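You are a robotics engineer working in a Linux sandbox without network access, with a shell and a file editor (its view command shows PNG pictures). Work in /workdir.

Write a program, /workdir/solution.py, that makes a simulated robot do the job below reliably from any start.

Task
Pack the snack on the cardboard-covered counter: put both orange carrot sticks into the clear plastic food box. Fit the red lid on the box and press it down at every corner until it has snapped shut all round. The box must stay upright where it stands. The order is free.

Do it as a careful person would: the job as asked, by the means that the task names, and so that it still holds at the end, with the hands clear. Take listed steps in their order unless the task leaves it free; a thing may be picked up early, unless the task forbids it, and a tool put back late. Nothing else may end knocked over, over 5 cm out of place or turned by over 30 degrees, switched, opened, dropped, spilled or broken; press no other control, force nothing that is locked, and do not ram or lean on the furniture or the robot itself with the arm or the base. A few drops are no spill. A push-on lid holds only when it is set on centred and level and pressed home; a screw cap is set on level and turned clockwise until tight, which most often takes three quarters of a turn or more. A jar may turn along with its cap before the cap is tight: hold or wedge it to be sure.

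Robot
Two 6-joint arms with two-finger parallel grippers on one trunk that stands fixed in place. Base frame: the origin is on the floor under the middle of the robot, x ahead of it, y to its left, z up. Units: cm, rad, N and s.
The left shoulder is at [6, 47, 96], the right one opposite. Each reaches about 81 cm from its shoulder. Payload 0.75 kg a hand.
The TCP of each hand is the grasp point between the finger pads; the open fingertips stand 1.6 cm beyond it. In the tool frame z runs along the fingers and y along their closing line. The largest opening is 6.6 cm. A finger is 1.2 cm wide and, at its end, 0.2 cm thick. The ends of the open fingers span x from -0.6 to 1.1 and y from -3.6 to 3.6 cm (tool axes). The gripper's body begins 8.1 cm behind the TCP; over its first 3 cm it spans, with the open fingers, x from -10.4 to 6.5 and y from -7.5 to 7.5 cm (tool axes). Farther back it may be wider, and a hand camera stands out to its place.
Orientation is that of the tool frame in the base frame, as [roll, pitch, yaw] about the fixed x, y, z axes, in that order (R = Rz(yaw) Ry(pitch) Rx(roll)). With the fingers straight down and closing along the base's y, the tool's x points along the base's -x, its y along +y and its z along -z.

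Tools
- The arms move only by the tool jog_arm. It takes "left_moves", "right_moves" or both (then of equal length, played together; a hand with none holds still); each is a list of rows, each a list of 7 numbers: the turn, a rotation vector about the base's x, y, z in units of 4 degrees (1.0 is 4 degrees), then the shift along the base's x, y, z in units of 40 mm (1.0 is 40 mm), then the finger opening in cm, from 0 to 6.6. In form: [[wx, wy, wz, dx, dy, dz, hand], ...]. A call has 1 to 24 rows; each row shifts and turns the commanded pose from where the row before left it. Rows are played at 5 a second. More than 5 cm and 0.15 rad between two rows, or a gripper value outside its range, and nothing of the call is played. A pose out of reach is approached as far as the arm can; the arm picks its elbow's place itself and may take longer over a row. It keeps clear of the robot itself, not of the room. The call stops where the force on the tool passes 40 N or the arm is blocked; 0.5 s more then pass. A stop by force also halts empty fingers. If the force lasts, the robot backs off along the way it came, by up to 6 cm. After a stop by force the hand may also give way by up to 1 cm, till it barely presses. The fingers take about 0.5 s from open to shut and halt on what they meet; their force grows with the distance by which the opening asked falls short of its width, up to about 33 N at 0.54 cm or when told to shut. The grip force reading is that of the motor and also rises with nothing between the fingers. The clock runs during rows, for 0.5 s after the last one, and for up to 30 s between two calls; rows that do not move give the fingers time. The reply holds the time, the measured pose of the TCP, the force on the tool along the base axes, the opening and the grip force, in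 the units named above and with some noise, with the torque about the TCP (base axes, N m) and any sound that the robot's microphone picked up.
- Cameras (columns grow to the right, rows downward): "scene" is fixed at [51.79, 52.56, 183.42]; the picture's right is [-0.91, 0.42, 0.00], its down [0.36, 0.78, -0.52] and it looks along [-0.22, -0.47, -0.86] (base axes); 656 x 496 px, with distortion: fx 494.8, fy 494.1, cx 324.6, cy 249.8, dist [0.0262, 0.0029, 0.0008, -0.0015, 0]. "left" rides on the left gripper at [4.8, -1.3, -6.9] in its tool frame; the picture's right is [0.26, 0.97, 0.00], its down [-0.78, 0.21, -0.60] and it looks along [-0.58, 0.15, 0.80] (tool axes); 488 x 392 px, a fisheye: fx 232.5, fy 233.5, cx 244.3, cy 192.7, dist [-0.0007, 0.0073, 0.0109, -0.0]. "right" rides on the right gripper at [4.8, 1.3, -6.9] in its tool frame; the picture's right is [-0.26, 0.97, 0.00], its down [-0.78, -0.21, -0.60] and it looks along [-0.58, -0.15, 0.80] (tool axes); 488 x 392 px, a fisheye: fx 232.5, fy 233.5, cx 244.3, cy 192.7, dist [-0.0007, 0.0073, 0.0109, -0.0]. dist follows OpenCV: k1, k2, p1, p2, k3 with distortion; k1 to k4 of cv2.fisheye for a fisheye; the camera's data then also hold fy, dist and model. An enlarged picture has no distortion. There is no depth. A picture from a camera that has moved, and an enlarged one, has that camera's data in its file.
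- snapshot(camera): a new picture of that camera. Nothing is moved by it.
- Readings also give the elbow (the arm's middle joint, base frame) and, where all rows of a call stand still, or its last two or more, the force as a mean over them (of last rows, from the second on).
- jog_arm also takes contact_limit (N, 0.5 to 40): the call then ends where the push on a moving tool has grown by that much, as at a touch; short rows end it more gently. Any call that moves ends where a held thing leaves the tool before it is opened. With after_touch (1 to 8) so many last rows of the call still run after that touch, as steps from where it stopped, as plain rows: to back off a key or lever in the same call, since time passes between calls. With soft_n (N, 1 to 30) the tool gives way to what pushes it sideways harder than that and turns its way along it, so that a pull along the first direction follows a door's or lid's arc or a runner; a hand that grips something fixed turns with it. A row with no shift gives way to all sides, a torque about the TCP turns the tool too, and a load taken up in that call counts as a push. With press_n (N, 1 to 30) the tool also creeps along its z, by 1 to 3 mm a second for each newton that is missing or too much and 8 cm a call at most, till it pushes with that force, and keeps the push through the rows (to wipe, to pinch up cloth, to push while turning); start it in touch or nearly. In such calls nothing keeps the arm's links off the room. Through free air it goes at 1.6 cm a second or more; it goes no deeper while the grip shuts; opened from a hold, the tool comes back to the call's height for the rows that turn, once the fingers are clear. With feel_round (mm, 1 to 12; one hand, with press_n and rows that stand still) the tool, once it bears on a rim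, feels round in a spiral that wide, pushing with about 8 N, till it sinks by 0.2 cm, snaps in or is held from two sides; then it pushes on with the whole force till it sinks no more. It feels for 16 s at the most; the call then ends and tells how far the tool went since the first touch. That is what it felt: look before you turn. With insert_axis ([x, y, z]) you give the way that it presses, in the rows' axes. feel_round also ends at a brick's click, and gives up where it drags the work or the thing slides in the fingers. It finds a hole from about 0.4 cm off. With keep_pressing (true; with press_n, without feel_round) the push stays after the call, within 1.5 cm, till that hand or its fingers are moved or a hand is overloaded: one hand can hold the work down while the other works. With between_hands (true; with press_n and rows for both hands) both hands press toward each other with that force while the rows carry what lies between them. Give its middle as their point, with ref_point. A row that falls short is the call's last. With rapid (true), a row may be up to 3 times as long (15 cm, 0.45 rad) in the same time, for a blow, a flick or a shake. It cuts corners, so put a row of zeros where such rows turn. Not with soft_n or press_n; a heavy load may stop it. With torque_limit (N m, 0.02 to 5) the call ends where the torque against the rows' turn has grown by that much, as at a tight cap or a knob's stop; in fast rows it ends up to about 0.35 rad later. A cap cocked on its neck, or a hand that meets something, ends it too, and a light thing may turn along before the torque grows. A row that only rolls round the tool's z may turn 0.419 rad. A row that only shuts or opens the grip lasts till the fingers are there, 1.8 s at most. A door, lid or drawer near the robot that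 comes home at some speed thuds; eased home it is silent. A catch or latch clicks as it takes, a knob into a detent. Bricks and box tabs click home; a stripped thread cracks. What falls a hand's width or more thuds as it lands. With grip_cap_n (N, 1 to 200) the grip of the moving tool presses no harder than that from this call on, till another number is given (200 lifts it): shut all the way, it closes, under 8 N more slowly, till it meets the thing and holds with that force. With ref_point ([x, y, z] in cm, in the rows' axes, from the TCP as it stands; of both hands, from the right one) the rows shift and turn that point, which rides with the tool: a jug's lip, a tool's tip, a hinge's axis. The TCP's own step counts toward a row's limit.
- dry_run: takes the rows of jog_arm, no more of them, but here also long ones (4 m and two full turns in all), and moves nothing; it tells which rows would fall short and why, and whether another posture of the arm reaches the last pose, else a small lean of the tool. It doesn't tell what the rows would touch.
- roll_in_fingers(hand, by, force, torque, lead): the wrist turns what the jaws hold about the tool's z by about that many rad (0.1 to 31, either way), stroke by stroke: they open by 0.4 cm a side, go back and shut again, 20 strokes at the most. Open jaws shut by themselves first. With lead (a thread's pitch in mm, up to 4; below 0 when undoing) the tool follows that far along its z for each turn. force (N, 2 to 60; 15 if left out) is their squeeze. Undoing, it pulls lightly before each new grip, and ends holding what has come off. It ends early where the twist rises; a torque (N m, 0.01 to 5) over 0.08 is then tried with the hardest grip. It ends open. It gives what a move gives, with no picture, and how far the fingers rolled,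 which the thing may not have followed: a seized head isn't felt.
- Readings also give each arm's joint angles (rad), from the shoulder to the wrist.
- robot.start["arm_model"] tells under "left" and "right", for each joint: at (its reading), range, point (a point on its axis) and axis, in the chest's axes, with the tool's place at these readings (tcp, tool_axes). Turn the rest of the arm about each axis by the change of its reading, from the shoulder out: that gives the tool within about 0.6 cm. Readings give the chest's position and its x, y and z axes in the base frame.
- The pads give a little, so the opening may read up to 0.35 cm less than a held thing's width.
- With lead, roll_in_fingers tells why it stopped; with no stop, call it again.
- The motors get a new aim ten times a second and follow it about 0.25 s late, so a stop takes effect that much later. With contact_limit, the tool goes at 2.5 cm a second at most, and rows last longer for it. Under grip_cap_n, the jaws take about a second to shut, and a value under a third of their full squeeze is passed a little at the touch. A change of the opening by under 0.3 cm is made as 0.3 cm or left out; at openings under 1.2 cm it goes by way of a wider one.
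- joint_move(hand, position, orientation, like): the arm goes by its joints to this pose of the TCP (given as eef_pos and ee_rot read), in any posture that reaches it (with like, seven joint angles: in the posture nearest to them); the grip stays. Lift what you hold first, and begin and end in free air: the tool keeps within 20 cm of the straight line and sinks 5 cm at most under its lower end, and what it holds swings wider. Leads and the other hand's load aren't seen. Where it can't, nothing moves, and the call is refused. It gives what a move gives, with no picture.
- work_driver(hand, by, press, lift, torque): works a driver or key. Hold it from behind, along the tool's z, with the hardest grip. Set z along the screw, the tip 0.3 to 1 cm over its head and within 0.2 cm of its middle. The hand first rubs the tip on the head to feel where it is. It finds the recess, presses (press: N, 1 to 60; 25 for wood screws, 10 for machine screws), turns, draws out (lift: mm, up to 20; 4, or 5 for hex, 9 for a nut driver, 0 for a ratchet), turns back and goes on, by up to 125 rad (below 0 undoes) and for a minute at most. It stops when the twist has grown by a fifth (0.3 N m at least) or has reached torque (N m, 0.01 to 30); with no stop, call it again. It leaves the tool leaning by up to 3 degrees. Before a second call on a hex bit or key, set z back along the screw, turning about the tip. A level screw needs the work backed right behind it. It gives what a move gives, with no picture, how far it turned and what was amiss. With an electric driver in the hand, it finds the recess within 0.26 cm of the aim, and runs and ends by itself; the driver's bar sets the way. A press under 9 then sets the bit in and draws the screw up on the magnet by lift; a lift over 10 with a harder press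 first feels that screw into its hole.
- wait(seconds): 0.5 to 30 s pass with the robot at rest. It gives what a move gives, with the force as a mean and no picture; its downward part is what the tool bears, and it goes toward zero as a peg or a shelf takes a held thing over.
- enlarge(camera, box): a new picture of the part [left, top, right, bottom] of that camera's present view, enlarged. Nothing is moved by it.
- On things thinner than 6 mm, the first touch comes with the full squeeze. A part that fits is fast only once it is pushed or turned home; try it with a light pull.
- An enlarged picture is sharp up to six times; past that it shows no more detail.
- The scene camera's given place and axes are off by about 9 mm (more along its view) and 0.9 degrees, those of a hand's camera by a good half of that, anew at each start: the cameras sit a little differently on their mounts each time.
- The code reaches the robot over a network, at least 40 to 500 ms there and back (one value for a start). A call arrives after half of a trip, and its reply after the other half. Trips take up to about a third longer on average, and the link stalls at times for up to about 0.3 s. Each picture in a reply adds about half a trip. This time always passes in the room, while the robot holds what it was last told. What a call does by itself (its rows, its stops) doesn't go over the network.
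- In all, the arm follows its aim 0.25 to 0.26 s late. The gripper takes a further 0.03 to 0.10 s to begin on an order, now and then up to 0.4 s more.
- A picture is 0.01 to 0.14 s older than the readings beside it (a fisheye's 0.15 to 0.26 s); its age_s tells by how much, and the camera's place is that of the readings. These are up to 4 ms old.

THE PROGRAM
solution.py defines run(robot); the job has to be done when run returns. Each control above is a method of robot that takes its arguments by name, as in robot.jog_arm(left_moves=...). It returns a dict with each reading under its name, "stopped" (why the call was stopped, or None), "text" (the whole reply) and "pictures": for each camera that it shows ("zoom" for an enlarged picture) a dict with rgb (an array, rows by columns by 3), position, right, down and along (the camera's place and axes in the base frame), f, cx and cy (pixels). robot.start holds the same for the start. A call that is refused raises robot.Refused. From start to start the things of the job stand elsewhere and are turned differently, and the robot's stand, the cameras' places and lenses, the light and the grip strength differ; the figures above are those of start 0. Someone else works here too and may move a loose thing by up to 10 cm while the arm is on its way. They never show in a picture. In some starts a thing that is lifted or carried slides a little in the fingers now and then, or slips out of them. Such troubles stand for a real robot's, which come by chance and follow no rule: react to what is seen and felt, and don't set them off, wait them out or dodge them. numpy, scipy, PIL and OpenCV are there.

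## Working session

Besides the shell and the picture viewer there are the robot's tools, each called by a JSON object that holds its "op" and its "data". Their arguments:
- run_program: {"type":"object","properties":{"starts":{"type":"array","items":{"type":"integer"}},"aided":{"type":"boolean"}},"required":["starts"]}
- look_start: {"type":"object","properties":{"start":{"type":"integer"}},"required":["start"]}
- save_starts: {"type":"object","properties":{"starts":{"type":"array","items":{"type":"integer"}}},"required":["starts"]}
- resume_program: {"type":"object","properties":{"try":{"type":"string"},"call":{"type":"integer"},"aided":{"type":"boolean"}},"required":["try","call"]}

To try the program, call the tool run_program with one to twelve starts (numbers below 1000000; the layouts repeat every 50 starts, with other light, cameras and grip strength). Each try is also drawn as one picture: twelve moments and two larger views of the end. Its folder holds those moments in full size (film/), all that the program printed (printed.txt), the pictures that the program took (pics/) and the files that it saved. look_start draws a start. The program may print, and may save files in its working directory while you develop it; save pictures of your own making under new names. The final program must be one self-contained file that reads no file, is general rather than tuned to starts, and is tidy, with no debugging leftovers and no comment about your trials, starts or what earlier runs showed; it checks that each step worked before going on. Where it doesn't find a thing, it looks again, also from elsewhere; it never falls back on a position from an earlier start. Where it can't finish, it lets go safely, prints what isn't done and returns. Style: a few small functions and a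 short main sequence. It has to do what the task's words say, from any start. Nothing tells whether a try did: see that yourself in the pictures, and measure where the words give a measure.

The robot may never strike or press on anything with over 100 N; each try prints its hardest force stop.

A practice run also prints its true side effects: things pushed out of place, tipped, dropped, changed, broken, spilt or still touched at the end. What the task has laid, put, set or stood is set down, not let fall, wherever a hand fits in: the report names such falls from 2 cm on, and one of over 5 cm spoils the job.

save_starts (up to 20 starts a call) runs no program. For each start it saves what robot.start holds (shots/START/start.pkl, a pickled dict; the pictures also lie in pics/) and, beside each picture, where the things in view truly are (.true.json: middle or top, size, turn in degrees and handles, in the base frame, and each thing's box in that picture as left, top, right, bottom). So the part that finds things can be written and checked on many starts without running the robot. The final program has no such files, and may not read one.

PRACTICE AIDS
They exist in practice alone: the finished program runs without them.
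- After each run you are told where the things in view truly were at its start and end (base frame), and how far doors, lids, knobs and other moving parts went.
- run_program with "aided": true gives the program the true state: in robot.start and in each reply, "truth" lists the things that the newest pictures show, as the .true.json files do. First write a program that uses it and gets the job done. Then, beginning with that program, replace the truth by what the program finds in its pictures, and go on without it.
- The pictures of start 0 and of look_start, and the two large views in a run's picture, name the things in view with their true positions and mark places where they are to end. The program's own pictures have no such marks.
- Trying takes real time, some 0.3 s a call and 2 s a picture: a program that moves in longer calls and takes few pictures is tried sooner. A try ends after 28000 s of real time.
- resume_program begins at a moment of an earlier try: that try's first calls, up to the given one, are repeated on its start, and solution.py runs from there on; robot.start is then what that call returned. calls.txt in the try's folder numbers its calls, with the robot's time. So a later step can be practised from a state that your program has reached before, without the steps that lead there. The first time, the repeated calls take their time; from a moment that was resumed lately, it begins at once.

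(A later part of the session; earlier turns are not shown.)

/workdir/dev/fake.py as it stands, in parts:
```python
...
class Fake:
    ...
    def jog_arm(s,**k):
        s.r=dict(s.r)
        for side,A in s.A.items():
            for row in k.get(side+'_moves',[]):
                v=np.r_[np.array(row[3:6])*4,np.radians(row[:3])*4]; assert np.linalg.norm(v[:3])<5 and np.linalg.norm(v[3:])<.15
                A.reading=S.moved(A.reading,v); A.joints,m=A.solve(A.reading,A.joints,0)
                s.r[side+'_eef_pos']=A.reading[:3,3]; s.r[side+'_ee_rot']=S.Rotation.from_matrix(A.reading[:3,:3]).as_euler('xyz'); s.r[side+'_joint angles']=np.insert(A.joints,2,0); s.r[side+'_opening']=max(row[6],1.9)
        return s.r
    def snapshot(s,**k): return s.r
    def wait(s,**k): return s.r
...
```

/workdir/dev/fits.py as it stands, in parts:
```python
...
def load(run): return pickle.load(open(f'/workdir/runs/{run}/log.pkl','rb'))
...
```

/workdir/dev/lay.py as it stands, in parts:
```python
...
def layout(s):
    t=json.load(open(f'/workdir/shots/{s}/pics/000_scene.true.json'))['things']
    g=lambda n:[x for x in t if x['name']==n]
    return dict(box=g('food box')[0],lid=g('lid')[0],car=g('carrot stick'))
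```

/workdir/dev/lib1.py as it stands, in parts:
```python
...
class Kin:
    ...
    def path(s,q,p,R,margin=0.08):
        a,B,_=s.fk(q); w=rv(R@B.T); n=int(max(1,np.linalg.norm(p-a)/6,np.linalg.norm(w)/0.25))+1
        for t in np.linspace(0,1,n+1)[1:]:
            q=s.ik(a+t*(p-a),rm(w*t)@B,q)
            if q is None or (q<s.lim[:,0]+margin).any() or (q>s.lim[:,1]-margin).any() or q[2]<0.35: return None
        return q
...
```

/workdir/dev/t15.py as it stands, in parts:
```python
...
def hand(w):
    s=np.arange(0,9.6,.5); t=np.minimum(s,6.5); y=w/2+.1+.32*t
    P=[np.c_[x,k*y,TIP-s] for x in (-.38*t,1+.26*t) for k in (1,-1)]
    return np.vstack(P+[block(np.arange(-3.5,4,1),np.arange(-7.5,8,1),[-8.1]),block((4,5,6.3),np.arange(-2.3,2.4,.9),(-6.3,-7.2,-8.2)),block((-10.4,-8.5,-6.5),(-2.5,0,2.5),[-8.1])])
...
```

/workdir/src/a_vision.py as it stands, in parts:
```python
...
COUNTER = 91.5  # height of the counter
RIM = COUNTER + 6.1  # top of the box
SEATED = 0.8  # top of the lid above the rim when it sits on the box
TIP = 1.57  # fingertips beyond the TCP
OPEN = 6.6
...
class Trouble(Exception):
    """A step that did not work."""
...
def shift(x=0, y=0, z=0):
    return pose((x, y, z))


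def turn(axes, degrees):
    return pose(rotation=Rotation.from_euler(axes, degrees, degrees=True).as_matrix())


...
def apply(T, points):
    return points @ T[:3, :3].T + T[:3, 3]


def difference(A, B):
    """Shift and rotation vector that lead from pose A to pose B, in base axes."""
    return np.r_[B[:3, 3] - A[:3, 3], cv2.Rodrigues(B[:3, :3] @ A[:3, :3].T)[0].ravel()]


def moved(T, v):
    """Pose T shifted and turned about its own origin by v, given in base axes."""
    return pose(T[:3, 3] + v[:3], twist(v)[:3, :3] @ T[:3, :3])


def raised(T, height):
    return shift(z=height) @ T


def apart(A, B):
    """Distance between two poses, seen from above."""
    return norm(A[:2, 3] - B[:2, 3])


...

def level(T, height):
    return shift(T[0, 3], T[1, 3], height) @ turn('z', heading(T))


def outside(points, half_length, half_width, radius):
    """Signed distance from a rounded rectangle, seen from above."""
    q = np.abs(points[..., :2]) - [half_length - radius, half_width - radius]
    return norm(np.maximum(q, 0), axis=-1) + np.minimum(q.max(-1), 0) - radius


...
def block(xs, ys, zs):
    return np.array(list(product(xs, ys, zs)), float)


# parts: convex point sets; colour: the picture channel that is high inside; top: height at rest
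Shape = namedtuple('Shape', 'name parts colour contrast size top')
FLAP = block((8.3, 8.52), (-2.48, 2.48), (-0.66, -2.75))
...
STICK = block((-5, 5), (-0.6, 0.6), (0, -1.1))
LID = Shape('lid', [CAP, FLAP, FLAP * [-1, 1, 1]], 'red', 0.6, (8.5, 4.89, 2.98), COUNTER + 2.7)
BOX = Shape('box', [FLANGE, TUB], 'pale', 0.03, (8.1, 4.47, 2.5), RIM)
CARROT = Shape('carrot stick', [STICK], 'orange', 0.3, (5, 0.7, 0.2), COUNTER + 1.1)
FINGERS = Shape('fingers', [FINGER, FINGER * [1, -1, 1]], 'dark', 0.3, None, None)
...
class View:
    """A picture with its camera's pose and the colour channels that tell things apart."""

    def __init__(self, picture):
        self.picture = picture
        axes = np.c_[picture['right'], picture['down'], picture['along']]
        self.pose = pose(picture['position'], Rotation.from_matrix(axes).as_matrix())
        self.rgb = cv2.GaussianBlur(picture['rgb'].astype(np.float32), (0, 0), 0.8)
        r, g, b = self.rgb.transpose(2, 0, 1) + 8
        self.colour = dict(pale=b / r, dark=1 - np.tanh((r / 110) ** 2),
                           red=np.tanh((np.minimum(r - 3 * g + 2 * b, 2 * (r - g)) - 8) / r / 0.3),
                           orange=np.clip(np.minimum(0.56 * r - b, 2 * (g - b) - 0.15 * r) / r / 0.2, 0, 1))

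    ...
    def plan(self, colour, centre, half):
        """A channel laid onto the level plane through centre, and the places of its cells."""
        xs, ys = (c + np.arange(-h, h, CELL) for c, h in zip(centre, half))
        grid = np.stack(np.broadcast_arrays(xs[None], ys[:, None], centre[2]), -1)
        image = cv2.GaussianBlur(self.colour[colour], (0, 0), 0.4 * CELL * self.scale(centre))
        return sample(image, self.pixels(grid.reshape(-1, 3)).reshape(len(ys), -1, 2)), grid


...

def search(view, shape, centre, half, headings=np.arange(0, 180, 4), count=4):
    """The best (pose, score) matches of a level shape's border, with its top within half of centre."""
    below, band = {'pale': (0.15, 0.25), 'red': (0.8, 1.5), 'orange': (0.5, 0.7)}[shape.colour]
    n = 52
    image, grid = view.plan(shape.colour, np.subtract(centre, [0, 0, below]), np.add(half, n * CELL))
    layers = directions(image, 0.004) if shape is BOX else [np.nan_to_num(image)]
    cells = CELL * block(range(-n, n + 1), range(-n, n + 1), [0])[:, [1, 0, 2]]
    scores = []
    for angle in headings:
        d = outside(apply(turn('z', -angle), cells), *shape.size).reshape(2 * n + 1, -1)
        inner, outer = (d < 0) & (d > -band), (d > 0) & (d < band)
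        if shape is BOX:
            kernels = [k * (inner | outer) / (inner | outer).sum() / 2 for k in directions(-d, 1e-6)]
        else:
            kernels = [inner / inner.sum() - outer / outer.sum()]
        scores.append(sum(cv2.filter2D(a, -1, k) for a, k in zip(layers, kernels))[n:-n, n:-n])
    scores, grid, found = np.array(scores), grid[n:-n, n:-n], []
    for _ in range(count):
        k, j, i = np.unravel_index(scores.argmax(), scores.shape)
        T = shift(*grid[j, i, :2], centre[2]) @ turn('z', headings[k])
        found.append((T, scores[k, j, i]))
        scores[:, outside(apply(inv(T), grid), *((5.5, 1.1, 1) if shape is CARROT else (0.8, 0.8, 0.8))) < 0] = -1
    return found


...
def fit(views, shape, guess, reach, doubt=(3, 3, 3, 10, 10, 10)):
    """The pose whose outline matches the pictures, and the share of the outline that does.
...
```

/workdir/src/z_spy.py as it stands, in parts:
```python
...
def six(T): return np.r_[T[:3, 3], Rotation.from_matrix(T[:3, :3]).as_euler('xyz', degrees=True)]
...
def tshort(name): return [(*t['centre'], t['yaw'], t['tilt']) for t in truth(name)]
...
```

```bash
cd /workdir; python3 - <<'E'
import re
p='src/a_vision.py'; s=open(p).read()
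s=s.replace("""# parts: convex point sets; colour: the picture channel that is high inside; top: height at rest
Shape = namedtuple('Shape', 'name parts colour contrast size top')""","""# parts: convex point sets; colour: the picture channel that is high inside; tops: heights to try
Shape = namedtuple('Shape', 'name parts colour contrast size tops')""")
s=s.replace("(8.5, 4.89, 2.98), COUNTER + 2.7)","(8.5, 4.89, 2.98), [COUNTER + 2.7, RIM + SEATED])")
s=s.replace("(8.1, 4.47, 2.5), RIM)","(8.1, 4.47, 2.5), RIM + np.arange(-2, 3))")
s=s.replace("(5, 0.7, 0.2), COUNTER + 1.1)","(5, 0.7, 0.2), [COUNTER + 1.1])")
s=s.replace("""    def __init__(self, picture):
        self.picture = picture
        axes = np.c_[picture['right'], picture['down'], picture['along']]
        self.pose = pose(picture['position'], Rotation.from_matrix(axes).as_matrix())""","""    def __init__(self, picture, correction=np.eye(4)):
        self.picture, self.correction = picture, correction
        axes = np.c_[picture['right'], picture['down'], picture['along']]
        self.pose = correction @ pose(picture['position'], Rotation.from_matrix(axes).as_matrix())""")
s=s.replace("def search(view, shape, centre, half, headings=np.arange(0, 180, 4), count=4):","def search(view, shape, centre, half):")
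s=s.replace("    n = 52\n","    n, headings = 52, np.arange(0, 180, 4)\n")
s=s.replace("    for _ in range(count):\n        k, j, i","    for _ in range(4 if shape is CARROT else 2):\n        k, j, i")
s+='''

def sightings(view, shape, middle, half):
    """The likely (pose, quality) of a shape within half of middle, the best first."""
    found = []
    for top in shape.tops:
        for guess, score in search(view, shape, np.r_[middle, top], half):
            if score > 0.2:
                T, quality = fit([view], shape, guess, 1.2, (2, 2, 2, 6, 6, 6))
                found.append((quality * score, T, quality))
    return [entry[1:] for entry in sorted(found, key=lambda entry: -entry[0])]
'''
open(p,'w').write(s)
E
cat > src/b_arm.py <<'E'


# ---------------------------------------------------------------- arms

DOWN = turn('y', 180)
JOINTS = [0, 1, 3, 4, 5, 6]  # the reading of the third joint is a placeholder
LEVER = np.array([1, 1, 1, 20, 20, 20])  # weighs turns against shifts
HAND = np.vstack([*(block((-0.38 * s, 1 + 0.26 * s), np.array([-1, 1]) * (1.2 + 0.32 * s), [TIP - s])
                    for s in np.linspace(0, 6.5, 14)),
                  block((-3.5, 3.5), np.linspace(-7.5, 7.5, 9), [-8.1]),
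                  block((4, 6.3), (-2.3, 2.3), (-6.3, -8.2)), block((-10.4, -6.5), (-2.5, 2.5), [-8.1])])


def lifted(T):
    """The tool's pose, raised if need be until the hand is well above the things."""
    return raised(T, max(0, RIM + 4 - apply(T, HAND)[:, 2].min()))


class Arm:
    """One arm: its kinematics, its moves and the camera on its hand."""

    def __init__(self, robot, side):
        self.robot, self.side = robot, side
        model, chest = robot.start['arm_model'][side], [0, 0, robot.start['chest position'][2]]
        self.zero, self.limits, axes, points = (np.array(model[k])[JOINTS] for k in ('at', 'range', 'axis', 'point'))
        self.axes, self.points = axes / norm(axes, axis=1, keepdims=True), points + chest
        self.home = pose(np.add(model['tcp'], chest), Rotation.from_matrix(np.transpose(model['tool_axes'])).as_matrix())
        self.limits[[2, 4], 0] = 0.45, 0.05  # keeps elbow and wrist bent
        self.shoulder = self.points[1]
        self.slack = np.array([0.002, 0.012, 0.006, 0.003, 0.003, 0.003])  # by how much each joint trails
        self.way = np.zeros(6)  # in which direction each joint last moved
        self.skew = np.eye(3)  # turns the hand as read into the hand as its camera finds it
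        self.grip, self.snapped, self.source = OPEN, False, None
        self.read(robot.start)
        self.mount, self.mount_quality = np.eye(4), 0
        self.calibrate(robot.start['pictures'][side])

    def read(self, reply):
        position, angles = reply[self.side + '_eef_pos'], reply[self.side + '_ee_rot']
        self.reading = pose(position, Rotation.from_euler('xyz', angles).as_matrix())
        self.joints = np.array(reply[self.side + '_joint angles'])[JOINTS]
        self.opening = reply[self.side + '_opening']
        self.snapped |= 'heard: snap' in reply['text']
        return reply

    def skewed(self, T):
        return pose(T[:3, 3], self.skew @ T[:3, :3])

    @property
    def pose(self):
        return self.skewed(self.reading)

    def forward(self, joints):
        """The tool's pose and its Jacobian."""
        T, axes, points = np.eye(4), [], []
        for axis, point, angle in zip(self.axes, self.points, joints - self.zero):
            axes.append(T[:3, :3] @ axis)
            points.append(apply(T, point))
            R = cv2.Rodrigues(axis * angle)[0]
            T = T @ pose(point - R @ point, R)
        T = T @ self.home
        return T, np.c_[np.cross(axes, T[:3, 3] - points), axes].T

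    def solve(self, goal, joints, margin):
        """The joint angles next to the given ones that come nearest to goal, and the miss."""
        goal = pose(goal[:3, 3], self.skew.T @ goal[:3, :3])
        for _ in range(40):
            T, J = self.forward(joints)
            error, J = difference(T, goal) * LEVER, J * LEVER[:, None]
            if norm(error) < 0.003:
                break
            step = np.linalg.solve(J.T @ J + 0.3 * np.eye(6), J.T @ error)
            joints = np.clip(joints + step / max(1, 4 * np.abs(step).max()), *(self.limits + [margin, -margin]).T)
        return joints, norm(error)

    def posture(self, goal, margin=0.15):
        """The usual joint angles for goal, and the miss."""
        found = []
        for roll in (0, 2, -2):
            found.append(self.solve(goal, np.array([self.zero[0], 0, 1.3, 0, 1.3, roll]), margin))
            if found[-1][1] < 0.1:
                break
        return min(found, key=lambda entry: entry[1])

    def reaches(self, *goals):
        return all(self.posture(goal)[1] < 0.1 for goal in goals)

    def stretch(self, goal):
        """Distance from the shoulder to the wrist at that pose."""
        return norm((goal @ shift(z=-20))[:3, 3] - self.shoulder)

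    def play(self, steps, **options):
        """Play steps (shift, turn) of the commanded pose, split to fit the limits of a row."""
        rows = []
        for step in steps:
            count = int(max(norm(step[:3]) / 4.8, norm(step[3:]) / 0.145)) + 1
            rows += [[*np.degrees(step[3:]) / 4 / count, *step[:3] / 4 / count, self.grip]] * count
        for i in range(0, len(rows), 24):
            moves = {self.side + '_moves': np.array(rows[i:i + 24]).tolist()}
            stopped = self.read(self.robot.jog_arm(**moves, **options))['stopped']
            if stopped:
                self.way = np.zeros(6)
                raise Trouble(f'the {self.side} arm was stopped: {stopped}')

    def go(self, *goals, stride=3.0):
        """Move straight through goals, leading each joint by its slack; how far each falls short."""
        start = self.pose
        joints = self.solve(start, self.joints, -0.5)[0]
        aims = [joints + self.way * self.slack]
        for goal in goals:
            route = difference(start, goal)
            count = int(max(norm(route[:3]), 25 * norm(route[3:])) / stride) + 1
            for k in range(1, count + 1):
                before, joints = joints, self.solve(moved(start, route * k / count), joints, 0.05)[0]
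                self.way = np.where(np.abs(joints - before) > 4e-4, np.sign(joints - before), self.way)
                aims += [q + self.way * self.slack for q in ([before, joints] if len(aims) == 1 else [joints])]
            start = goal
        aims = [self.forward(q)[0] for q in aims]
        self.play([difference(a, b) for a, b in zip(aims, aims[1:])])
        return (joints - self.solve(self.pose, self.joints, -0.5)[0]) * self.way

    def settle(self, goal, within=0.1, stride=1.2):
        """Go to goal and correct until the readings show it, learning the joints' slack."""
        self.go(goal, stride=stride)
        for _ in range(3):
            if norm(difference(self.pose, goal) * [1, 1, 1, 10, 10, 10]) < within:
                break
            self.slack = np.clip(self.slack + 0.4 * self.go(goal), 0.001, 0.024)

    def travel(self, goal, grip=None):
        """Rise above the things, swing over by the joints and come down on goal."""
        self.grip = self.grip if grip is None else grip
        first, last = self.solve(lifted(self.pose), self.joints, 0.05)[0], self.posture(lifted(goal), 0.05)[0]
        count = int(np.max(np.abs(last - first) / [0.07, 0.07, 0.1, 0.12, 0.12, 0.12])) + 2
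        self.go(*[lifted(self.skewed(self.forward(q)[0])) for q in np.linspace(first, last, count)], goal, stride=4)

    def fingers(self, opening):
        self.grip = opening
        self.play([np.zeros(6)] * 3)

    def park(self):
        rest = shift(20, self.shoulder[1], 114) @ turn('y', -15) @ DOWN
        if apart(self.pose, rest) > 4:
            self.travel(rest, OPEN)

    def leaning(self, target, lean, bearing=None):
        """The tool at target, pointing down and away from the shoulder (or along bearing)."""
        x, y, _ = target - self.shoulder
        bearing = np.degrees(np.arctan2(y, x)) if bearing is None else bearing
        return shift(*target) @ turn('ZY', (bearing, -lean)) @ DOWN

    def facing(self, T, distance):
        """The tool turned like T and drawn back until its camera sees T's origin past the fingers."""
        side = np.sign(self.shoulder[1])
        return T @ pose(-np.array([4.8, -1.3 * side, -6.9]) - distance * np.array([-0.36, 0.1 * side, 0.93]))

    def lookout(self, target, distance=25):
        """Go to where the camera looks down on target as steeply as the arm can."""
        poses = [self.facing(self.leaning(target, lean), distance) for lean in range(-10, 60, 10)]
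        self.travel(next((T for T in poses if self.reaches(T)), poses[-1]), OPEN)

    def calibrate(self, picture):
        """Find how the camera sits on the hand from the open fingers in its picture."""
        tool, quality = fit([View(picture)], FINGERS, self.reading, 1.2, (0.5, 0.5, 0.7, 0.4, 0.4, 0.4))
        if quality >= self.mount_quality:
            self.mount, self.mount_quality = inv(tool) @ self.reading, quality

    def look(self):
        self.read(self.robot.wait(seconds=0.5))
        picture = self.robot.snapshot(camera=self.side)['pictures'][self.side]
        if self.mount_quality < 0.55 and self.opening > OPEN - 0.1:
            self.calibrate(picture)
        return View(picture, self.pose @ self.mount @ inv(self.reading))

    def locate(self, shape, guess, wanted=lambda T: True):
        """Find a thing around guess. As the box stands level, it also shows how the hand is skewed."""
        for T, quality in sightings(self.look(), shape, guess[:2, 3], (13, 13)):
            if quality > 0.4 and wanted(T):
                break
        else:
            raise Trouble(f'the {self.side} camera does not find the {shape.name}')
        T = T if T[:2, 0] @ guess[:2, 0] > 0 else T @ turn('z', 180)
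        if shape is BOX:
            in_hand = inv(self.pose) @ T
            upright = level(guess if abs(difference(T, guess)[5]) < 0.15 else T)
            self.skew = upright[:3, :3] @ T[:3, :3].T @ self.skew
            return self.pose @ in_hand
        return level(T) if shape is CARROT else T

    def examine(self, shape, guess, wanted=lambda T: True):
        """Look at a thing from close by, and again if it was not in the middle of the picture."""
        for _ in range(3):
            self.lookout(guess[:3, 3])
            before, guess = guess, self.locate(shape, guess, wanted)
            if apart(before, guess) < 5:
                break
        return guess

    def close_in(self, shape, T, tools):
        """Go through tool poses given in a thing's frame, measuring the thing anew at each but the last."""
        reach, doubt = 1.5, np.array([1, 1, 1, 3, 3, 3])
        for tool in tools[:-1]:
            self.settle(T @ tool, within=0.3, stride=2)
            T, quality = fit([self.look()], shape, T, reach, doubt)
            print('  close', shape.name, six(T), '%.2f' % quality, tshort(shape.name))
            if quality < 0.3:
                raise Trouble(f'the {shape.name} is no longer where it was')
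            reach, doubt = 0.6, np.array([0.4, 0.4, 0.4, 1.5, 1.5, 1.5])
        self.settle(T @ tools[-1])
        return T

    def measure_held(self, shape, hold):
        """The held thing's pose in the tool's frame; it must still lie much as it was gripped."""
        T, quality = fit([self.look()], shape, self.pose @ inv(hold), 2, (1, 1, 0.5, 8, 8, 8))
        held = inv(self.pose) @ T
        slip = difference(np.eye(4), hold @ held)
        print('  held', shape.name, six(hold @ held), '%.2f' % quality, self.opening, tshort(shape.name))
        if self.opening < 0.6 or quality < 0.25 or norm(slip[:3]) > 2 or norm(slip[4:] if shape is CARROT else slip[3:]) > 0.3:
            raise Trouble(f'the {shape.name} is not held properly')
        return held
E
python3 - <<'E'
p='/workdir/src/a_vision.py'; s=open(p).read()
s=s.replace("""def level(T, height):
    return shift(T[0, 3], T[1, 3], height) @""","""def level(T):
    return shift(*T[:3, 3]) @""")
open(p,'w').write(s)
E
```

```text
(no output)
```

```bash
cd /workdir; cat > src/c_task.py <<'E'


# ---------------------------------------------------------------- plans

FLOOR = -5.95  # inside bottom of the box, from its rim


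def room_around(box, points):
    """How far points keep from the box."""
    p = apply(inv(box), points)
    return np.maximum(outside(p, *BOX.size), p[:, 2])


def room_within(box, points):
    """How far points that reach into the box keep from its walls."""
    p = apply(inv(box), points)
    wall = outside(p, 7.55, 3.95, 2) - 0.09 * np.minimum(p[:, 2], 0)
    return np.maximum(-wall, p[:, 2] + 0.5 * np.maximum(wall - 1.5, 0))


def plan_stick(arm, stick, box, filled):
    """(cost, the tool in the stick's frame, the stick in the box's frame), to lay it as low as can be."""
    def poses(x, ends):
        along, roll, pitch, u, v, height, *angles = x
        hold = (shift(along, 0, 0.02 * abs(roll) + 0.008 * abs(pitch) - 0.95) @ turn('XYZ', (roll, pitch, ends[0]))
                @ DOWN @ shift(-0.5, 0, -TIP))
        return hold, shift(u, v, FLOOR + 0.55 + height) @ turn('ZYX', np.add(angles, [ends[1], 0, 0])) @ shift(z=0.55)

    def misfit(x, ends):
        hold, laid = poses(x, ends)
        pick, place = stick @ hold, box @ laid @ hold
        at_pick, at_place, corners = apply(pick, HAND), apply(place, HAND), apply(box @ laid, STICK)
        margins = [58.5 - arm.stretch(raised(pick, 3)), 58.2 - arm.stretch(place), 59.5 - arm.stretch(raised(place, 6 - x[5])),
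                   4 - abs(x[0]), room_around(box, at_pick).min() - 1, at_pick[HAND[:, 2] < -6, 2].min() - COUNTER - 2,
                   room_within(box, at_place).min() - 0.7, room_within(box, corners).min() - 0.6,
                   apply(laid @ hold, HAND)[:, 2].min() - FLOOR - 1.1 * filled, apply(laid, STICK)[:, 2].min() - FLOOR + 0.1]
        return np.r_[x / scales, 15 * np.minimum(margins, 0)]

    scales, plans = np.array([4, 5, 30, 2, 2, 0.4, 15, 25, 25]), []
    for ends in product((0, 180), repeat=2):
        result = least_squares(misfit, 0.1 * scales, x_scale=scales, diff_step=1e-3, max_nfev=60, args=[ends])
        hold, laid = poses(result.x, ends)
        joints, misses = zip(arm.posture(stick @ hold), arm.posture(box @ laid @ hold))
        plans.append((result.cost + 100 * sum(misses) + 0.3 * (joints[0][5] ** 2 + joints[1][5] ** 2), hold, laid, result.x, result.fun[9:] / 15, misses))
    return min(plans, key=lambda plan: plan[0])


def lid_hold(swing, along, flip):
    """The tool in the lid's frame, pinching its -y side between the rim's top and the skirt's lower edge."""
    return (shift(along, -3.7, 0) @ turn('x', 53) @ DOWN @ shift(0, -0.95, 0.55 - 0.5 * abs(np.sin(np.radians(swing))))
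            @ turn('YZ', (swing, flip)) @ shift(-0.5, 0, -TIP))


def plan_lid(arm, lid, box):
    """The plainest way to take the lid and put it on: lid and box turned end for end as needed, and the hold."""
    ways = product((0, 10, -10, 20, -20, 28, -28), (0, 2, -2, 3.5, -3.5), (180, 0), (0, 180), (0, 180))
    for swing, along, flip, *ends in sorted(ways, key=lambda way: abs(way[0]) / 5 + abs(way[1]) + (way[2] == 0)):
        hold, start, end = lid_hold(swing, along, flip), lid @ turn('z', ends[0]), box @ turn('z', ends[1])
        pick, place = start @ hold, end @ shift(z=SEATED) @ hold
        goals = [pick, pick @ shift(z=-5), place, raised(place, 5)]
        if (max(map(arm.stretch, goals)) < 58.3 and room_around(box, apply(pick, HAND)).min() > 1.5
                and arm.reaches(*goals)):
            print('  lid plan', swing, along, flip, ends, arm.posture(pick)[0], arm.posture(place)[0])
            return start, end, hold
    raise Trouble(f'the {arm.side} arm finds no way to hold the lid')
E
cat src/a_vision.py src/b_arm.py src/c_task.py > /tmp/plan.py; cat > dev/t19.py <<'E'
import sys,pickle,time; sys.path[:0]=['/tmp','/workdir/dev']
from plan import *; from lay import layout
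np.set_printoptions(precision=1,suppress=True,linewidth=220)
class R: start=pickle.load(open('/workdir/shots/0/start.pkl','rb'))
L,Rr=Arm(R,'left'),Arm(R,'right')
def tp(t,top): return shift(*t['centre'][:2],top)@turn('z',t['yaw'])
for s in range(40):
    l=layout(s); box=tp(l['box'],RIM)
    if sys.argv[1]=='c':
      for k,c in enumerate(l['car']):
        t=time.time(); p=plan_stick(L,tp(c,92.6),box,k)
        print(s,k,'%.1f'%p[0],p[3],'%.2f'%p[4].min(),np.array(p[5]).max().round(2),'%.1fs'%(time.time()-t))
    else:
        t=time.time(); print(s,end='')
        try: plan_lid(Rr,tp(l['lid'],94.2),box)
        except Trouble as e: print(e)
        if time.time()-t>3: print('   %.0fs'%(time.time()-t))
E
(python3 dev/t19.py c > /tmp/c.txt &  python3 dev/t19.py l > /tmp/l.txt; wait); awk '$3>2.5' /tmp/c.txt; cat /tmp/l.txt
```

```text
1 0 5.9 [ -0.6  -0.6 -22.8   0.1   1.4   0.1  -2.4  -1.2 -12.8] -0.13 0.0 0.5s
1 1 4.1 [ 2.   3.  24.6  0.1  1.4  0.8  2.  -9.4 15.9] -0.02 0.0 1.3s
2 0 301.6 [ -1.8   1.3 -25.7   0.4  -0.6   0.3  -1.2   1.1  23. ] -1.59 0.0 0.4s
2 1 496.7 [  0.8   1.3  41.1   1.4  -0.1   0.5   5.2  -3.7 -11.5] -1.96 0.0 0.7s
3 0 5.3 [ -1.7   0.1 -14.5  -0.4   0.    0.1   0.3  -3.2  -0.3] -0.17 0.0 0.6s
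3 1 3.5 [ -2.4   1.5 -24.2  -0.2  -0.    0.5   1.3   7.2  -3. ] -0.09 0.0 1.2s
5 0 10.3 [ -0.2   0.9 -25.4   0.4  -0.9   0.1  -1.2  -1.7  11.3] -0.25 0.0 1.0s
5 1 121.1 [  0.3   1.2 -23.9   0.5  -0.6   0.2  -0.5  -4.    9.4] -0.93 0.0 0.7s
7 1 3.3 [-2.3  1.6 -7.4  0.3  0.2  0.5  0.8  7.4 -1.6] -0.02 0.0 0.9s
9 1 3.1 [ 2.3  1.7  7.6  0.2  0.1  0.5  1.6 -7.3 -1.7] -0.01 0.0 0.9s
10 1 3.5 [  3.4   1.6 -23.7  -0.1  -0.1   0.5   0.2  -7.3  -2.4] -0.04 0.0 0.4s
13 0 395.2 [ -2.1  -0.9 -34.8   0.6  -0.1   0.2   1.2  -3.3  -5.6] -1.73 0.0 0.2s
13 1 407.3 [-0.6  1.7 32.5 -1.2  0.3  0.4 -2.2  3.6  9.3] -1.69 0.0 0.3s
14 1 2.6 [-2.7  1.8  1.   0.2 -0.1  0.6  1.4  7.9 -1.8] -0.01 0.0 0.5s
15 1 2.6 [ 2.3  1.7 16.3  0.4 -0.2  0.6 -0.2 -7.4 -1.7] -0.01 0.0 0.4s
16 0 21.0 [-0.   1.4  1.2  0.4  1.9  0.3 -3.7  2.8 20.1] -0.37 0.0 0.4s
16 1 7.3 [-2.8  2.7 18.8  0.4  1.3  0.8  2.3  9.1 13.6] -0.10 0.0 0.5s
17 1 5.2 [ 2.4  1.6  5.6  0.3  0.   0.6  1.6 -7.6 -1.5] -0.01 0.0 0.7s
19 1 2.7 [-2.6  1.5 -9.8 -0.   0.2  0.5  0.6  7.1 -1.5] -0.01 0.0 0.5s
20 0 2.7 [ 0.3 -0.4 12.1 -0.1  0.6  0.  -2.5  0.8 -7.1] -0.07 0.0 0.4s
20 1 2.6 [ -3.    2.1 -14.9   0.1   0.5   0.6  -1.3   7.6   6.1] -0.01 0.0 0.6s
22 0 21.4 [  0.6  -0.5  11.7   0.3  -1.9   0.1   0.7   0.7 -21.7] -0.38 0.0 0.3s
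22 1 17.3 [ -3.9  -1.9   1.3   0.5  -1.9   0.8   0.5   8.7 -22.1] -0.32 0.0 0.5s
26 0 8.8 [ -0.2  -0.1 -24.8   0.3   0.8   0.1   2.7  -2.1 -11.5] -0.22 0.0 0.4s
26 1 113.2 [  0.5   0.5 -24.5   0.6   0.4   0.2   1.5  -3.7 -10.1] -0.90 0.0 0.3s
27 0 189.9 [  1.6  -1.4 -13.6  -1.2   2.    0.7  -8.1  13.8 -33.1] -0.84 0.0 0.4s
27 1 98.5 [-0.7  1.8 26.1 -1.   0.1  0.5  7.   7.3 -3. ] -0.78 0.0 0.3s
29 0 4.9 [  0.2  -1.   -7.9  -0.   -1.6   0.2  -1.5  -1.7 -16.1] -0.11 0.0 0.1s
29 1 4.9 [-3.5  2.6 10.2  0.  -1.5  0.7  0.7  8.6 14.2] -0.04 0.0 0.3s
32 0 11.0 [-0.6  1.2 -6.5 -0.1  1.8  0.2  0.5  1.  19.3] -0.28 0.0 0.4s
32 1 4.0 [ -4.   -1.9  20.5   0.    1.5   0.7   1.4   8.3 -16.1] -0.01 0.0 0.3s
33 0 5.1 [ -0.3   0.3 -25.3  -0.1   0.4   0.1  -1.2  -1.1   5.7] -0.16 0.0 0.3s
33 1 50.5 [  1.    1.5 -21.   -0.7   0.4   0.4   0.6  -7.    3.3] -0.60 0.0 0.7s
36 1 35.7 [ 1.2  1.  18.7 -0.1  0.2  0.3  1.8 -4.7 -0.8] -0.54 0.0 0.5s
37 1 3.4 [ -3.1   1.4  -8.3   0.1   1.5   0.7  -2.5   7.9 -17.4] -0.01 0.0 0.6s
38 1 2.9 [ 3.9  1.9 -3.2  0.1 -0.7  0.6 -1.  -7.6  6.7] -0.01 0.0 0.4s
0  lid plan 0 0 180 [0, 0] [ 1.1  0.1  2.1 -1.2  0.9  0.4] [ 0.8  0.6  1.1  0.8  0.7 -2.6]
1  lid plan 0 0 0 [0, 180] [ 1.1 -0.2  2.5 -1.3  0.9 -2.6] [ 0.5  0.4  1.5  1.   1.1 -0.1]
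2  lid plan 0 0 180 [0, 180] [ 1.2 -0.2  2.5 -1.3  0.9  0.5] [ 1.1  0.5  1.4 -1.   1.2  0.1]
3  lid plan 0 0 180 [0, 0] [ 1.1  0.   2.3 -1.3  0.8  0.4] [ 1.   0.3  1.8 -0.9  0.4 -0.5]
4  lid plan 0 0 180 [0, 180] [ 1.2 -0.   2.3 -1.2  0.9  0.5] [ 0.9  0.2  1.9  0.7  0.2 -2.4]
5  lid plan 10 0 180 [0, 180] [ 1.2 -0.1  2.5 -1.4  0.7  0.6] [ 1.2  0.7  1.  -1.   1.3  0.2]
6  lid plan 0 0 180 [0, 180] [ 1.4  0.1  2.2 -1.1  1.1  0.5] [ 1.3  0.6  1.2 -0.9  1.  -0.2]
7  lid plan 0 0 180 [0, 180] [ 1.2 -0.   2.3 -1.2  0.9  0.5] [ 1.3  0.5  1.4 -1.   1.2  0.1]
8  lid plan -10 0 0 [0, 180] [ 1.4  0.1  2.1 -1.   1.3 -2.7] [ 0.6  0.7  1.   0.9  1.4 -0.2]
9  lid plan 0 0 0 [0, 0] [ 1.2 -0.1  2.4 -1.2  0.9 -2.6] [ 0.6  0.5  1.3  1.   1.2 -0.1]
10  lid plan 0 0 180 [0, 0] [ 1.2 -0.2  2.5 -1.3  0.9  0.5] [ 1.3  0.4  1.5 -1.   1.1  0.1]
11  lid plan 0 0 180 [0, 180] [ 1.2 -0.   2.3 -1.2  0.9  0.5] [ 1.3  0.5  1.3 -1.   1.2  0.1]
12  lid plan 0 0 0 [0, 0] [ 1.4  0.   2.2 -1.1  1.1 -2.6] [ 0.7  0.6  1.2  1.   1.2 -0. ]
13  lid plan 0 0 0 [0, 0] [ 0.9 -0.1  2.5 -1.4  0.7 -2.7] [0.5 0.2 1.8 1.1 0.7 0. ]
14  lid plan 0 0 0 [0, 180] [ 1.4  0.   2.2 -1.1  1.1 -2.6] [ 0.6  0.5  1.4  1.   1.2 -0.1]
15  lid plan 0 0 180 [0, 180] [ 1.4 -0.1  2.4 -1.1  1.1  0.6] [ 1.3  0.7  1.1 -0.9  1.3  0. ]
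16  lid plan 0 0 0 [0, 180] [ 1.4 -0.3  2.6 -1.2  1.  -2.6] [ 0.5  0.2  1.9  1.1  1.  -0.3]
17  lid plan 0 0 180 [0, 180] [ 1.4  0.1  2.2 -1.1  1.1  0.5] [ 1.3  0.7  1.  -0.9  1.2 -0.1]
18  lid plan 0 0 180 [0, 180] [ 1.4 -0.1  2.4 -1.1  1.1  0.6] [ 1.1 -0.   2.1 -1.1  0.2 -0.3]
19  lid plan 0 0 0 [0, 0] [ 1.4  0.   2.2 -1.1  1.1 -2.6] [ 0.6  0.5  1.4  1.   1.1 -0. ]
20  lid plan 28 2 180 [0, 0] [ 0.9 -0.3  2.7 -2.2  0.3  1.2] [ 1.3  0.8  1.  -1.   1.2  0.3]
21  lid plan 0 0 180 [0, 0] [ 1.2 -0.   2.3 -1.2  0.9  0.5] [ 0.9  0.2  1.8  0.6  0.2 -2.3]
22  lid plan -20 0 0 [0, 0] [ 1.1  0.2  2.  -1.1  1.2 -2.8] [ 0.5  0.7  1.   1.   1.4 -0.3]
23  lid plan 0 0 180 [0, 0] [ 1.4 -0.1  2.4 -1.1  1.1  0.6] [ 1.1  0.2  1.8 -0.9  0.3 -0.5]
24  lid plan 0 0 180 [0, 0] [ 1.4  0.1  2.2 -1.1  1.1  0.5] [ 1.2  0.2  1.8 -0.6  0.2 -0.9]
25  lid plan 0 0 180 [0, 0] [ 1.1  0.1  2.1 -1.2  0.9  0.4] [ 0.9  0.5  1.4  0.7  0.4 -2.4]
26  lid plan 0 0 0 [0, 180] [ 1.2 -0.1  2.4 -1.2  0.9 -2.6] [ 0.5  0.4  1.5  1.   1.  -0. ]
27  lid plan 0 0 180 [0, 0] [ 1.2 -0.2  2.5 -1.3  0.9  0.5] [ 1.1  0.6  1.3 -1.   1.1  0. ]
28  lid plan 0 0 0 [0, 180] [ 1.4  0.   2.2 -1.1  1.1 -2.6] [ 0.6  0.4  1.5  1.   1.  -0.1]
29  lid plan 0 0 0 [0, 0] [ 1.1 -0.2  2.5 -1.3  0.9 -2.6] [ 0.5  0.5  1.4  1.   1.3 -0.2]
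30  lid plan 0 0 180 [0, 180] [ 1.1  0.   2.3 -1.3  0.8  0.4] [ 1.1  0.3  1.7 -1.   0.5 -0.3]
31  lid plan 0 0 0 [0, 0] [ 1.3  0.1  2.2 -1.2  1.  -2.7] [0.8 0.3 1.7 1.1 0.6 0.2]
32  lid plan -20 0 180 [0, 180] [ 1.1  0.2  2.  -1.1  1.2  0.3] [0.5 0.7 1.1 1.  1.3 2.8]
33  lid plan 0 0 180 [0, 0] [ 1.2 -0.   2.3 -1.2  0.9  0.5] [ 1.1  0.5  1.4 -1.   1.  -0.1]
34  lid plan 0 0 180 [0, 180] [ 1.2 -0.   2.3 -1.2  0.9  0.5] [ 1.3  0.6  1.2 -1.   1.3  0.1]
35  lid plan 10 0 180 [0, 0] [ 1.1  0.1  2.2 -1.4  0.7  0.5] [ 1.2  0.7  1.  -0.9  1.  -0.2]
36  lid plan 0 0 180 [0, 0] [ 1.2 -0.   2.3 -1.2  0.9  0.5] [ 1.   0.1  2.  -1.   0.3 -0.4]
37  lid plan 0 0 0 [0, 180] [ 1.2 -0.1  2.4 -1.2  0.9 -2.6] [ 0.6  0.8  0.9  0.9  1.5 -0.1]
38  lid plan 0 -2 0 [0, 0] [ 1.2 -0.   2.3 -1.2  0.9 -2.6] [ 0.6  0.7  1.   0.9  1.6 -0.1]
39  lid plan 0 0 180 [0, 180] [ 1.1  0.   2.3 -1.3  0.8  0.4] [ 0.8  0.4  1.6  0.9  0.5 -2.8]
```

```bash
cd /workdir; python3 - <<'E'
p='src/c_task.py'; s=open(p).read()
a=s.index("        margins = [58.5"); b=s.index("        hold, laid = poses(result.x, ends)")
s=s[:a]+'''        margins = np.r_[58.5 - arm.stretch(raised(pick, 3)), 58.2 - arm.stretch(place), 59.5 - arm.stretch(raised(place, 6 - x[5])),
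                        4 - abs(x[0]), room_around(box, at_pick) - 1, at_pick[HAND[:, 2] < -6, 2] - COUNTER - 2,
                        room_within(box, at_place) - 0.7, room_within(box, corners) - 0.6,
                        apply(laid @ hold, HAND)[:, 2] - FLOOR - 1.1 * filled, apply(laid, STICK)[:, 2] - FLOOR + 0.1]
        return np.r_[x / scales, 10 * np.minimum(margins, 0)]

    scales, plans = np.array([4, 5, 30, 2, 2, 0.4, 15, 25, 25]), []
    for ends in product((0, 180), repeat=2):
        result = least_squares(misfit, 0.1 * scales, method='lm', x_scale=scales, max_nfev=600, args=[ends])
'''+s[b:]
s=s.replace("result.fun[9:] / 15","result.fun[9:] / 10")
open(p,'w').write(s)
E
cat src/a_vision.py src/b_arm.py src/c_task.py > /tmp/plan.py; python3 dev/t19.py c > /tmp/c.txt;  awk '$3>3.5' /tmp/c.txt
```

```text
1 1 3.8 [ 3.1  2.2 21.6 -0.9  1.4  0.7  2.4 -8.2 17.3] -0.03 0.0 0.8s
2 0 18.0 [  1.3  -5.6  34.9  -0.7  -1.9   1.9   4.1  -2.8 -19.1] -0.18 0.0 1.0s
2 1 18.7 [  4.    0.9  42.7  -0.7  -0.9   2.1   0.1 -24.9 -37.9] -0.07 0.0 2.3s
3 0 4.6 [ 1.4 -2.3 21.6 -1.5 -0.   0.9  0.1 -5.7  2.3] -0.03 0.0 1.1s
5 1 4.7 [ -2.2   1.1  17.2   1.5  -1.2   0.9  -1.3  10.  -15.2] -0.03 0.0 0.9s
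13 0 23.9 [ -4.   -4.5 -35.    1.    0.4   2.3  22.1  27.4 -40. ] -0.08 0.0 0.6s
13 1 21.5 [ 1.5  5.8 34.9  0.9 -1.9  2.1 -2.2 -1.5 18.6] -0.20 0.0 1.8s
16 0 4.2 [-4.   2.6  9.8  0.7  1.7  0.8  1.3  8.6 16.7] -0.03 0.0 2.7s
16 1 4.7 [-3.6  2.2 11.6  0.8  1.6  0.8  0.4  8.7 16. ] -0.03 0.0 0.8s
22 0 6.9 [ -1.3  -2.1  14.8   1.4  -1.7   0.9  -0.1   9.5 -18.9] -0.13 0.0 7.1s
22 1 9.4 [ -4.   -6.    3.1   0.8  -2.    1.   -2.4  10.9 -17.4] -0.23 0.0 1.2s
26 1 5.0 [-2.1  2.4 17.6  1.5  1.1  0.8  1.3 10.  10.7] -0.03 0.0 0.7s
27 0 8.1 [  3.    1.1 -17.8  -1.    1.8   1.4  -3.1 -10.3  22.6] -0.07 0.0 1.3s
27 1 6.3 [ -1.5  -2.8  18.1  -1.5   1.1   0.9  -3.   10.9 -11.2] -0.04 0.0 1.2s
29 1 4.3 [ -3.7   0.3  -8.2   0.4  -1.5   0.7  -0.4   7.8 -18.2] -0.02 0.0 0.8s
32 0 3.8 [ -2.5   3.6  14.4  -0.6   1.6   0.6   0.1   5.8 -22.4] -0.04 0.0 3.9s
32 1 4.4 [  3.   -2.3  23.3   1.1   1.6   0.8  -0.   -8.5 -18.1] -0.02 0.0 2.1s
33 0 3.7 [  0.2  -0.7  21.3  -0.2   1.5   0.1   3.5   1.2 -12.4] -0.01 0.0 0.6s
```

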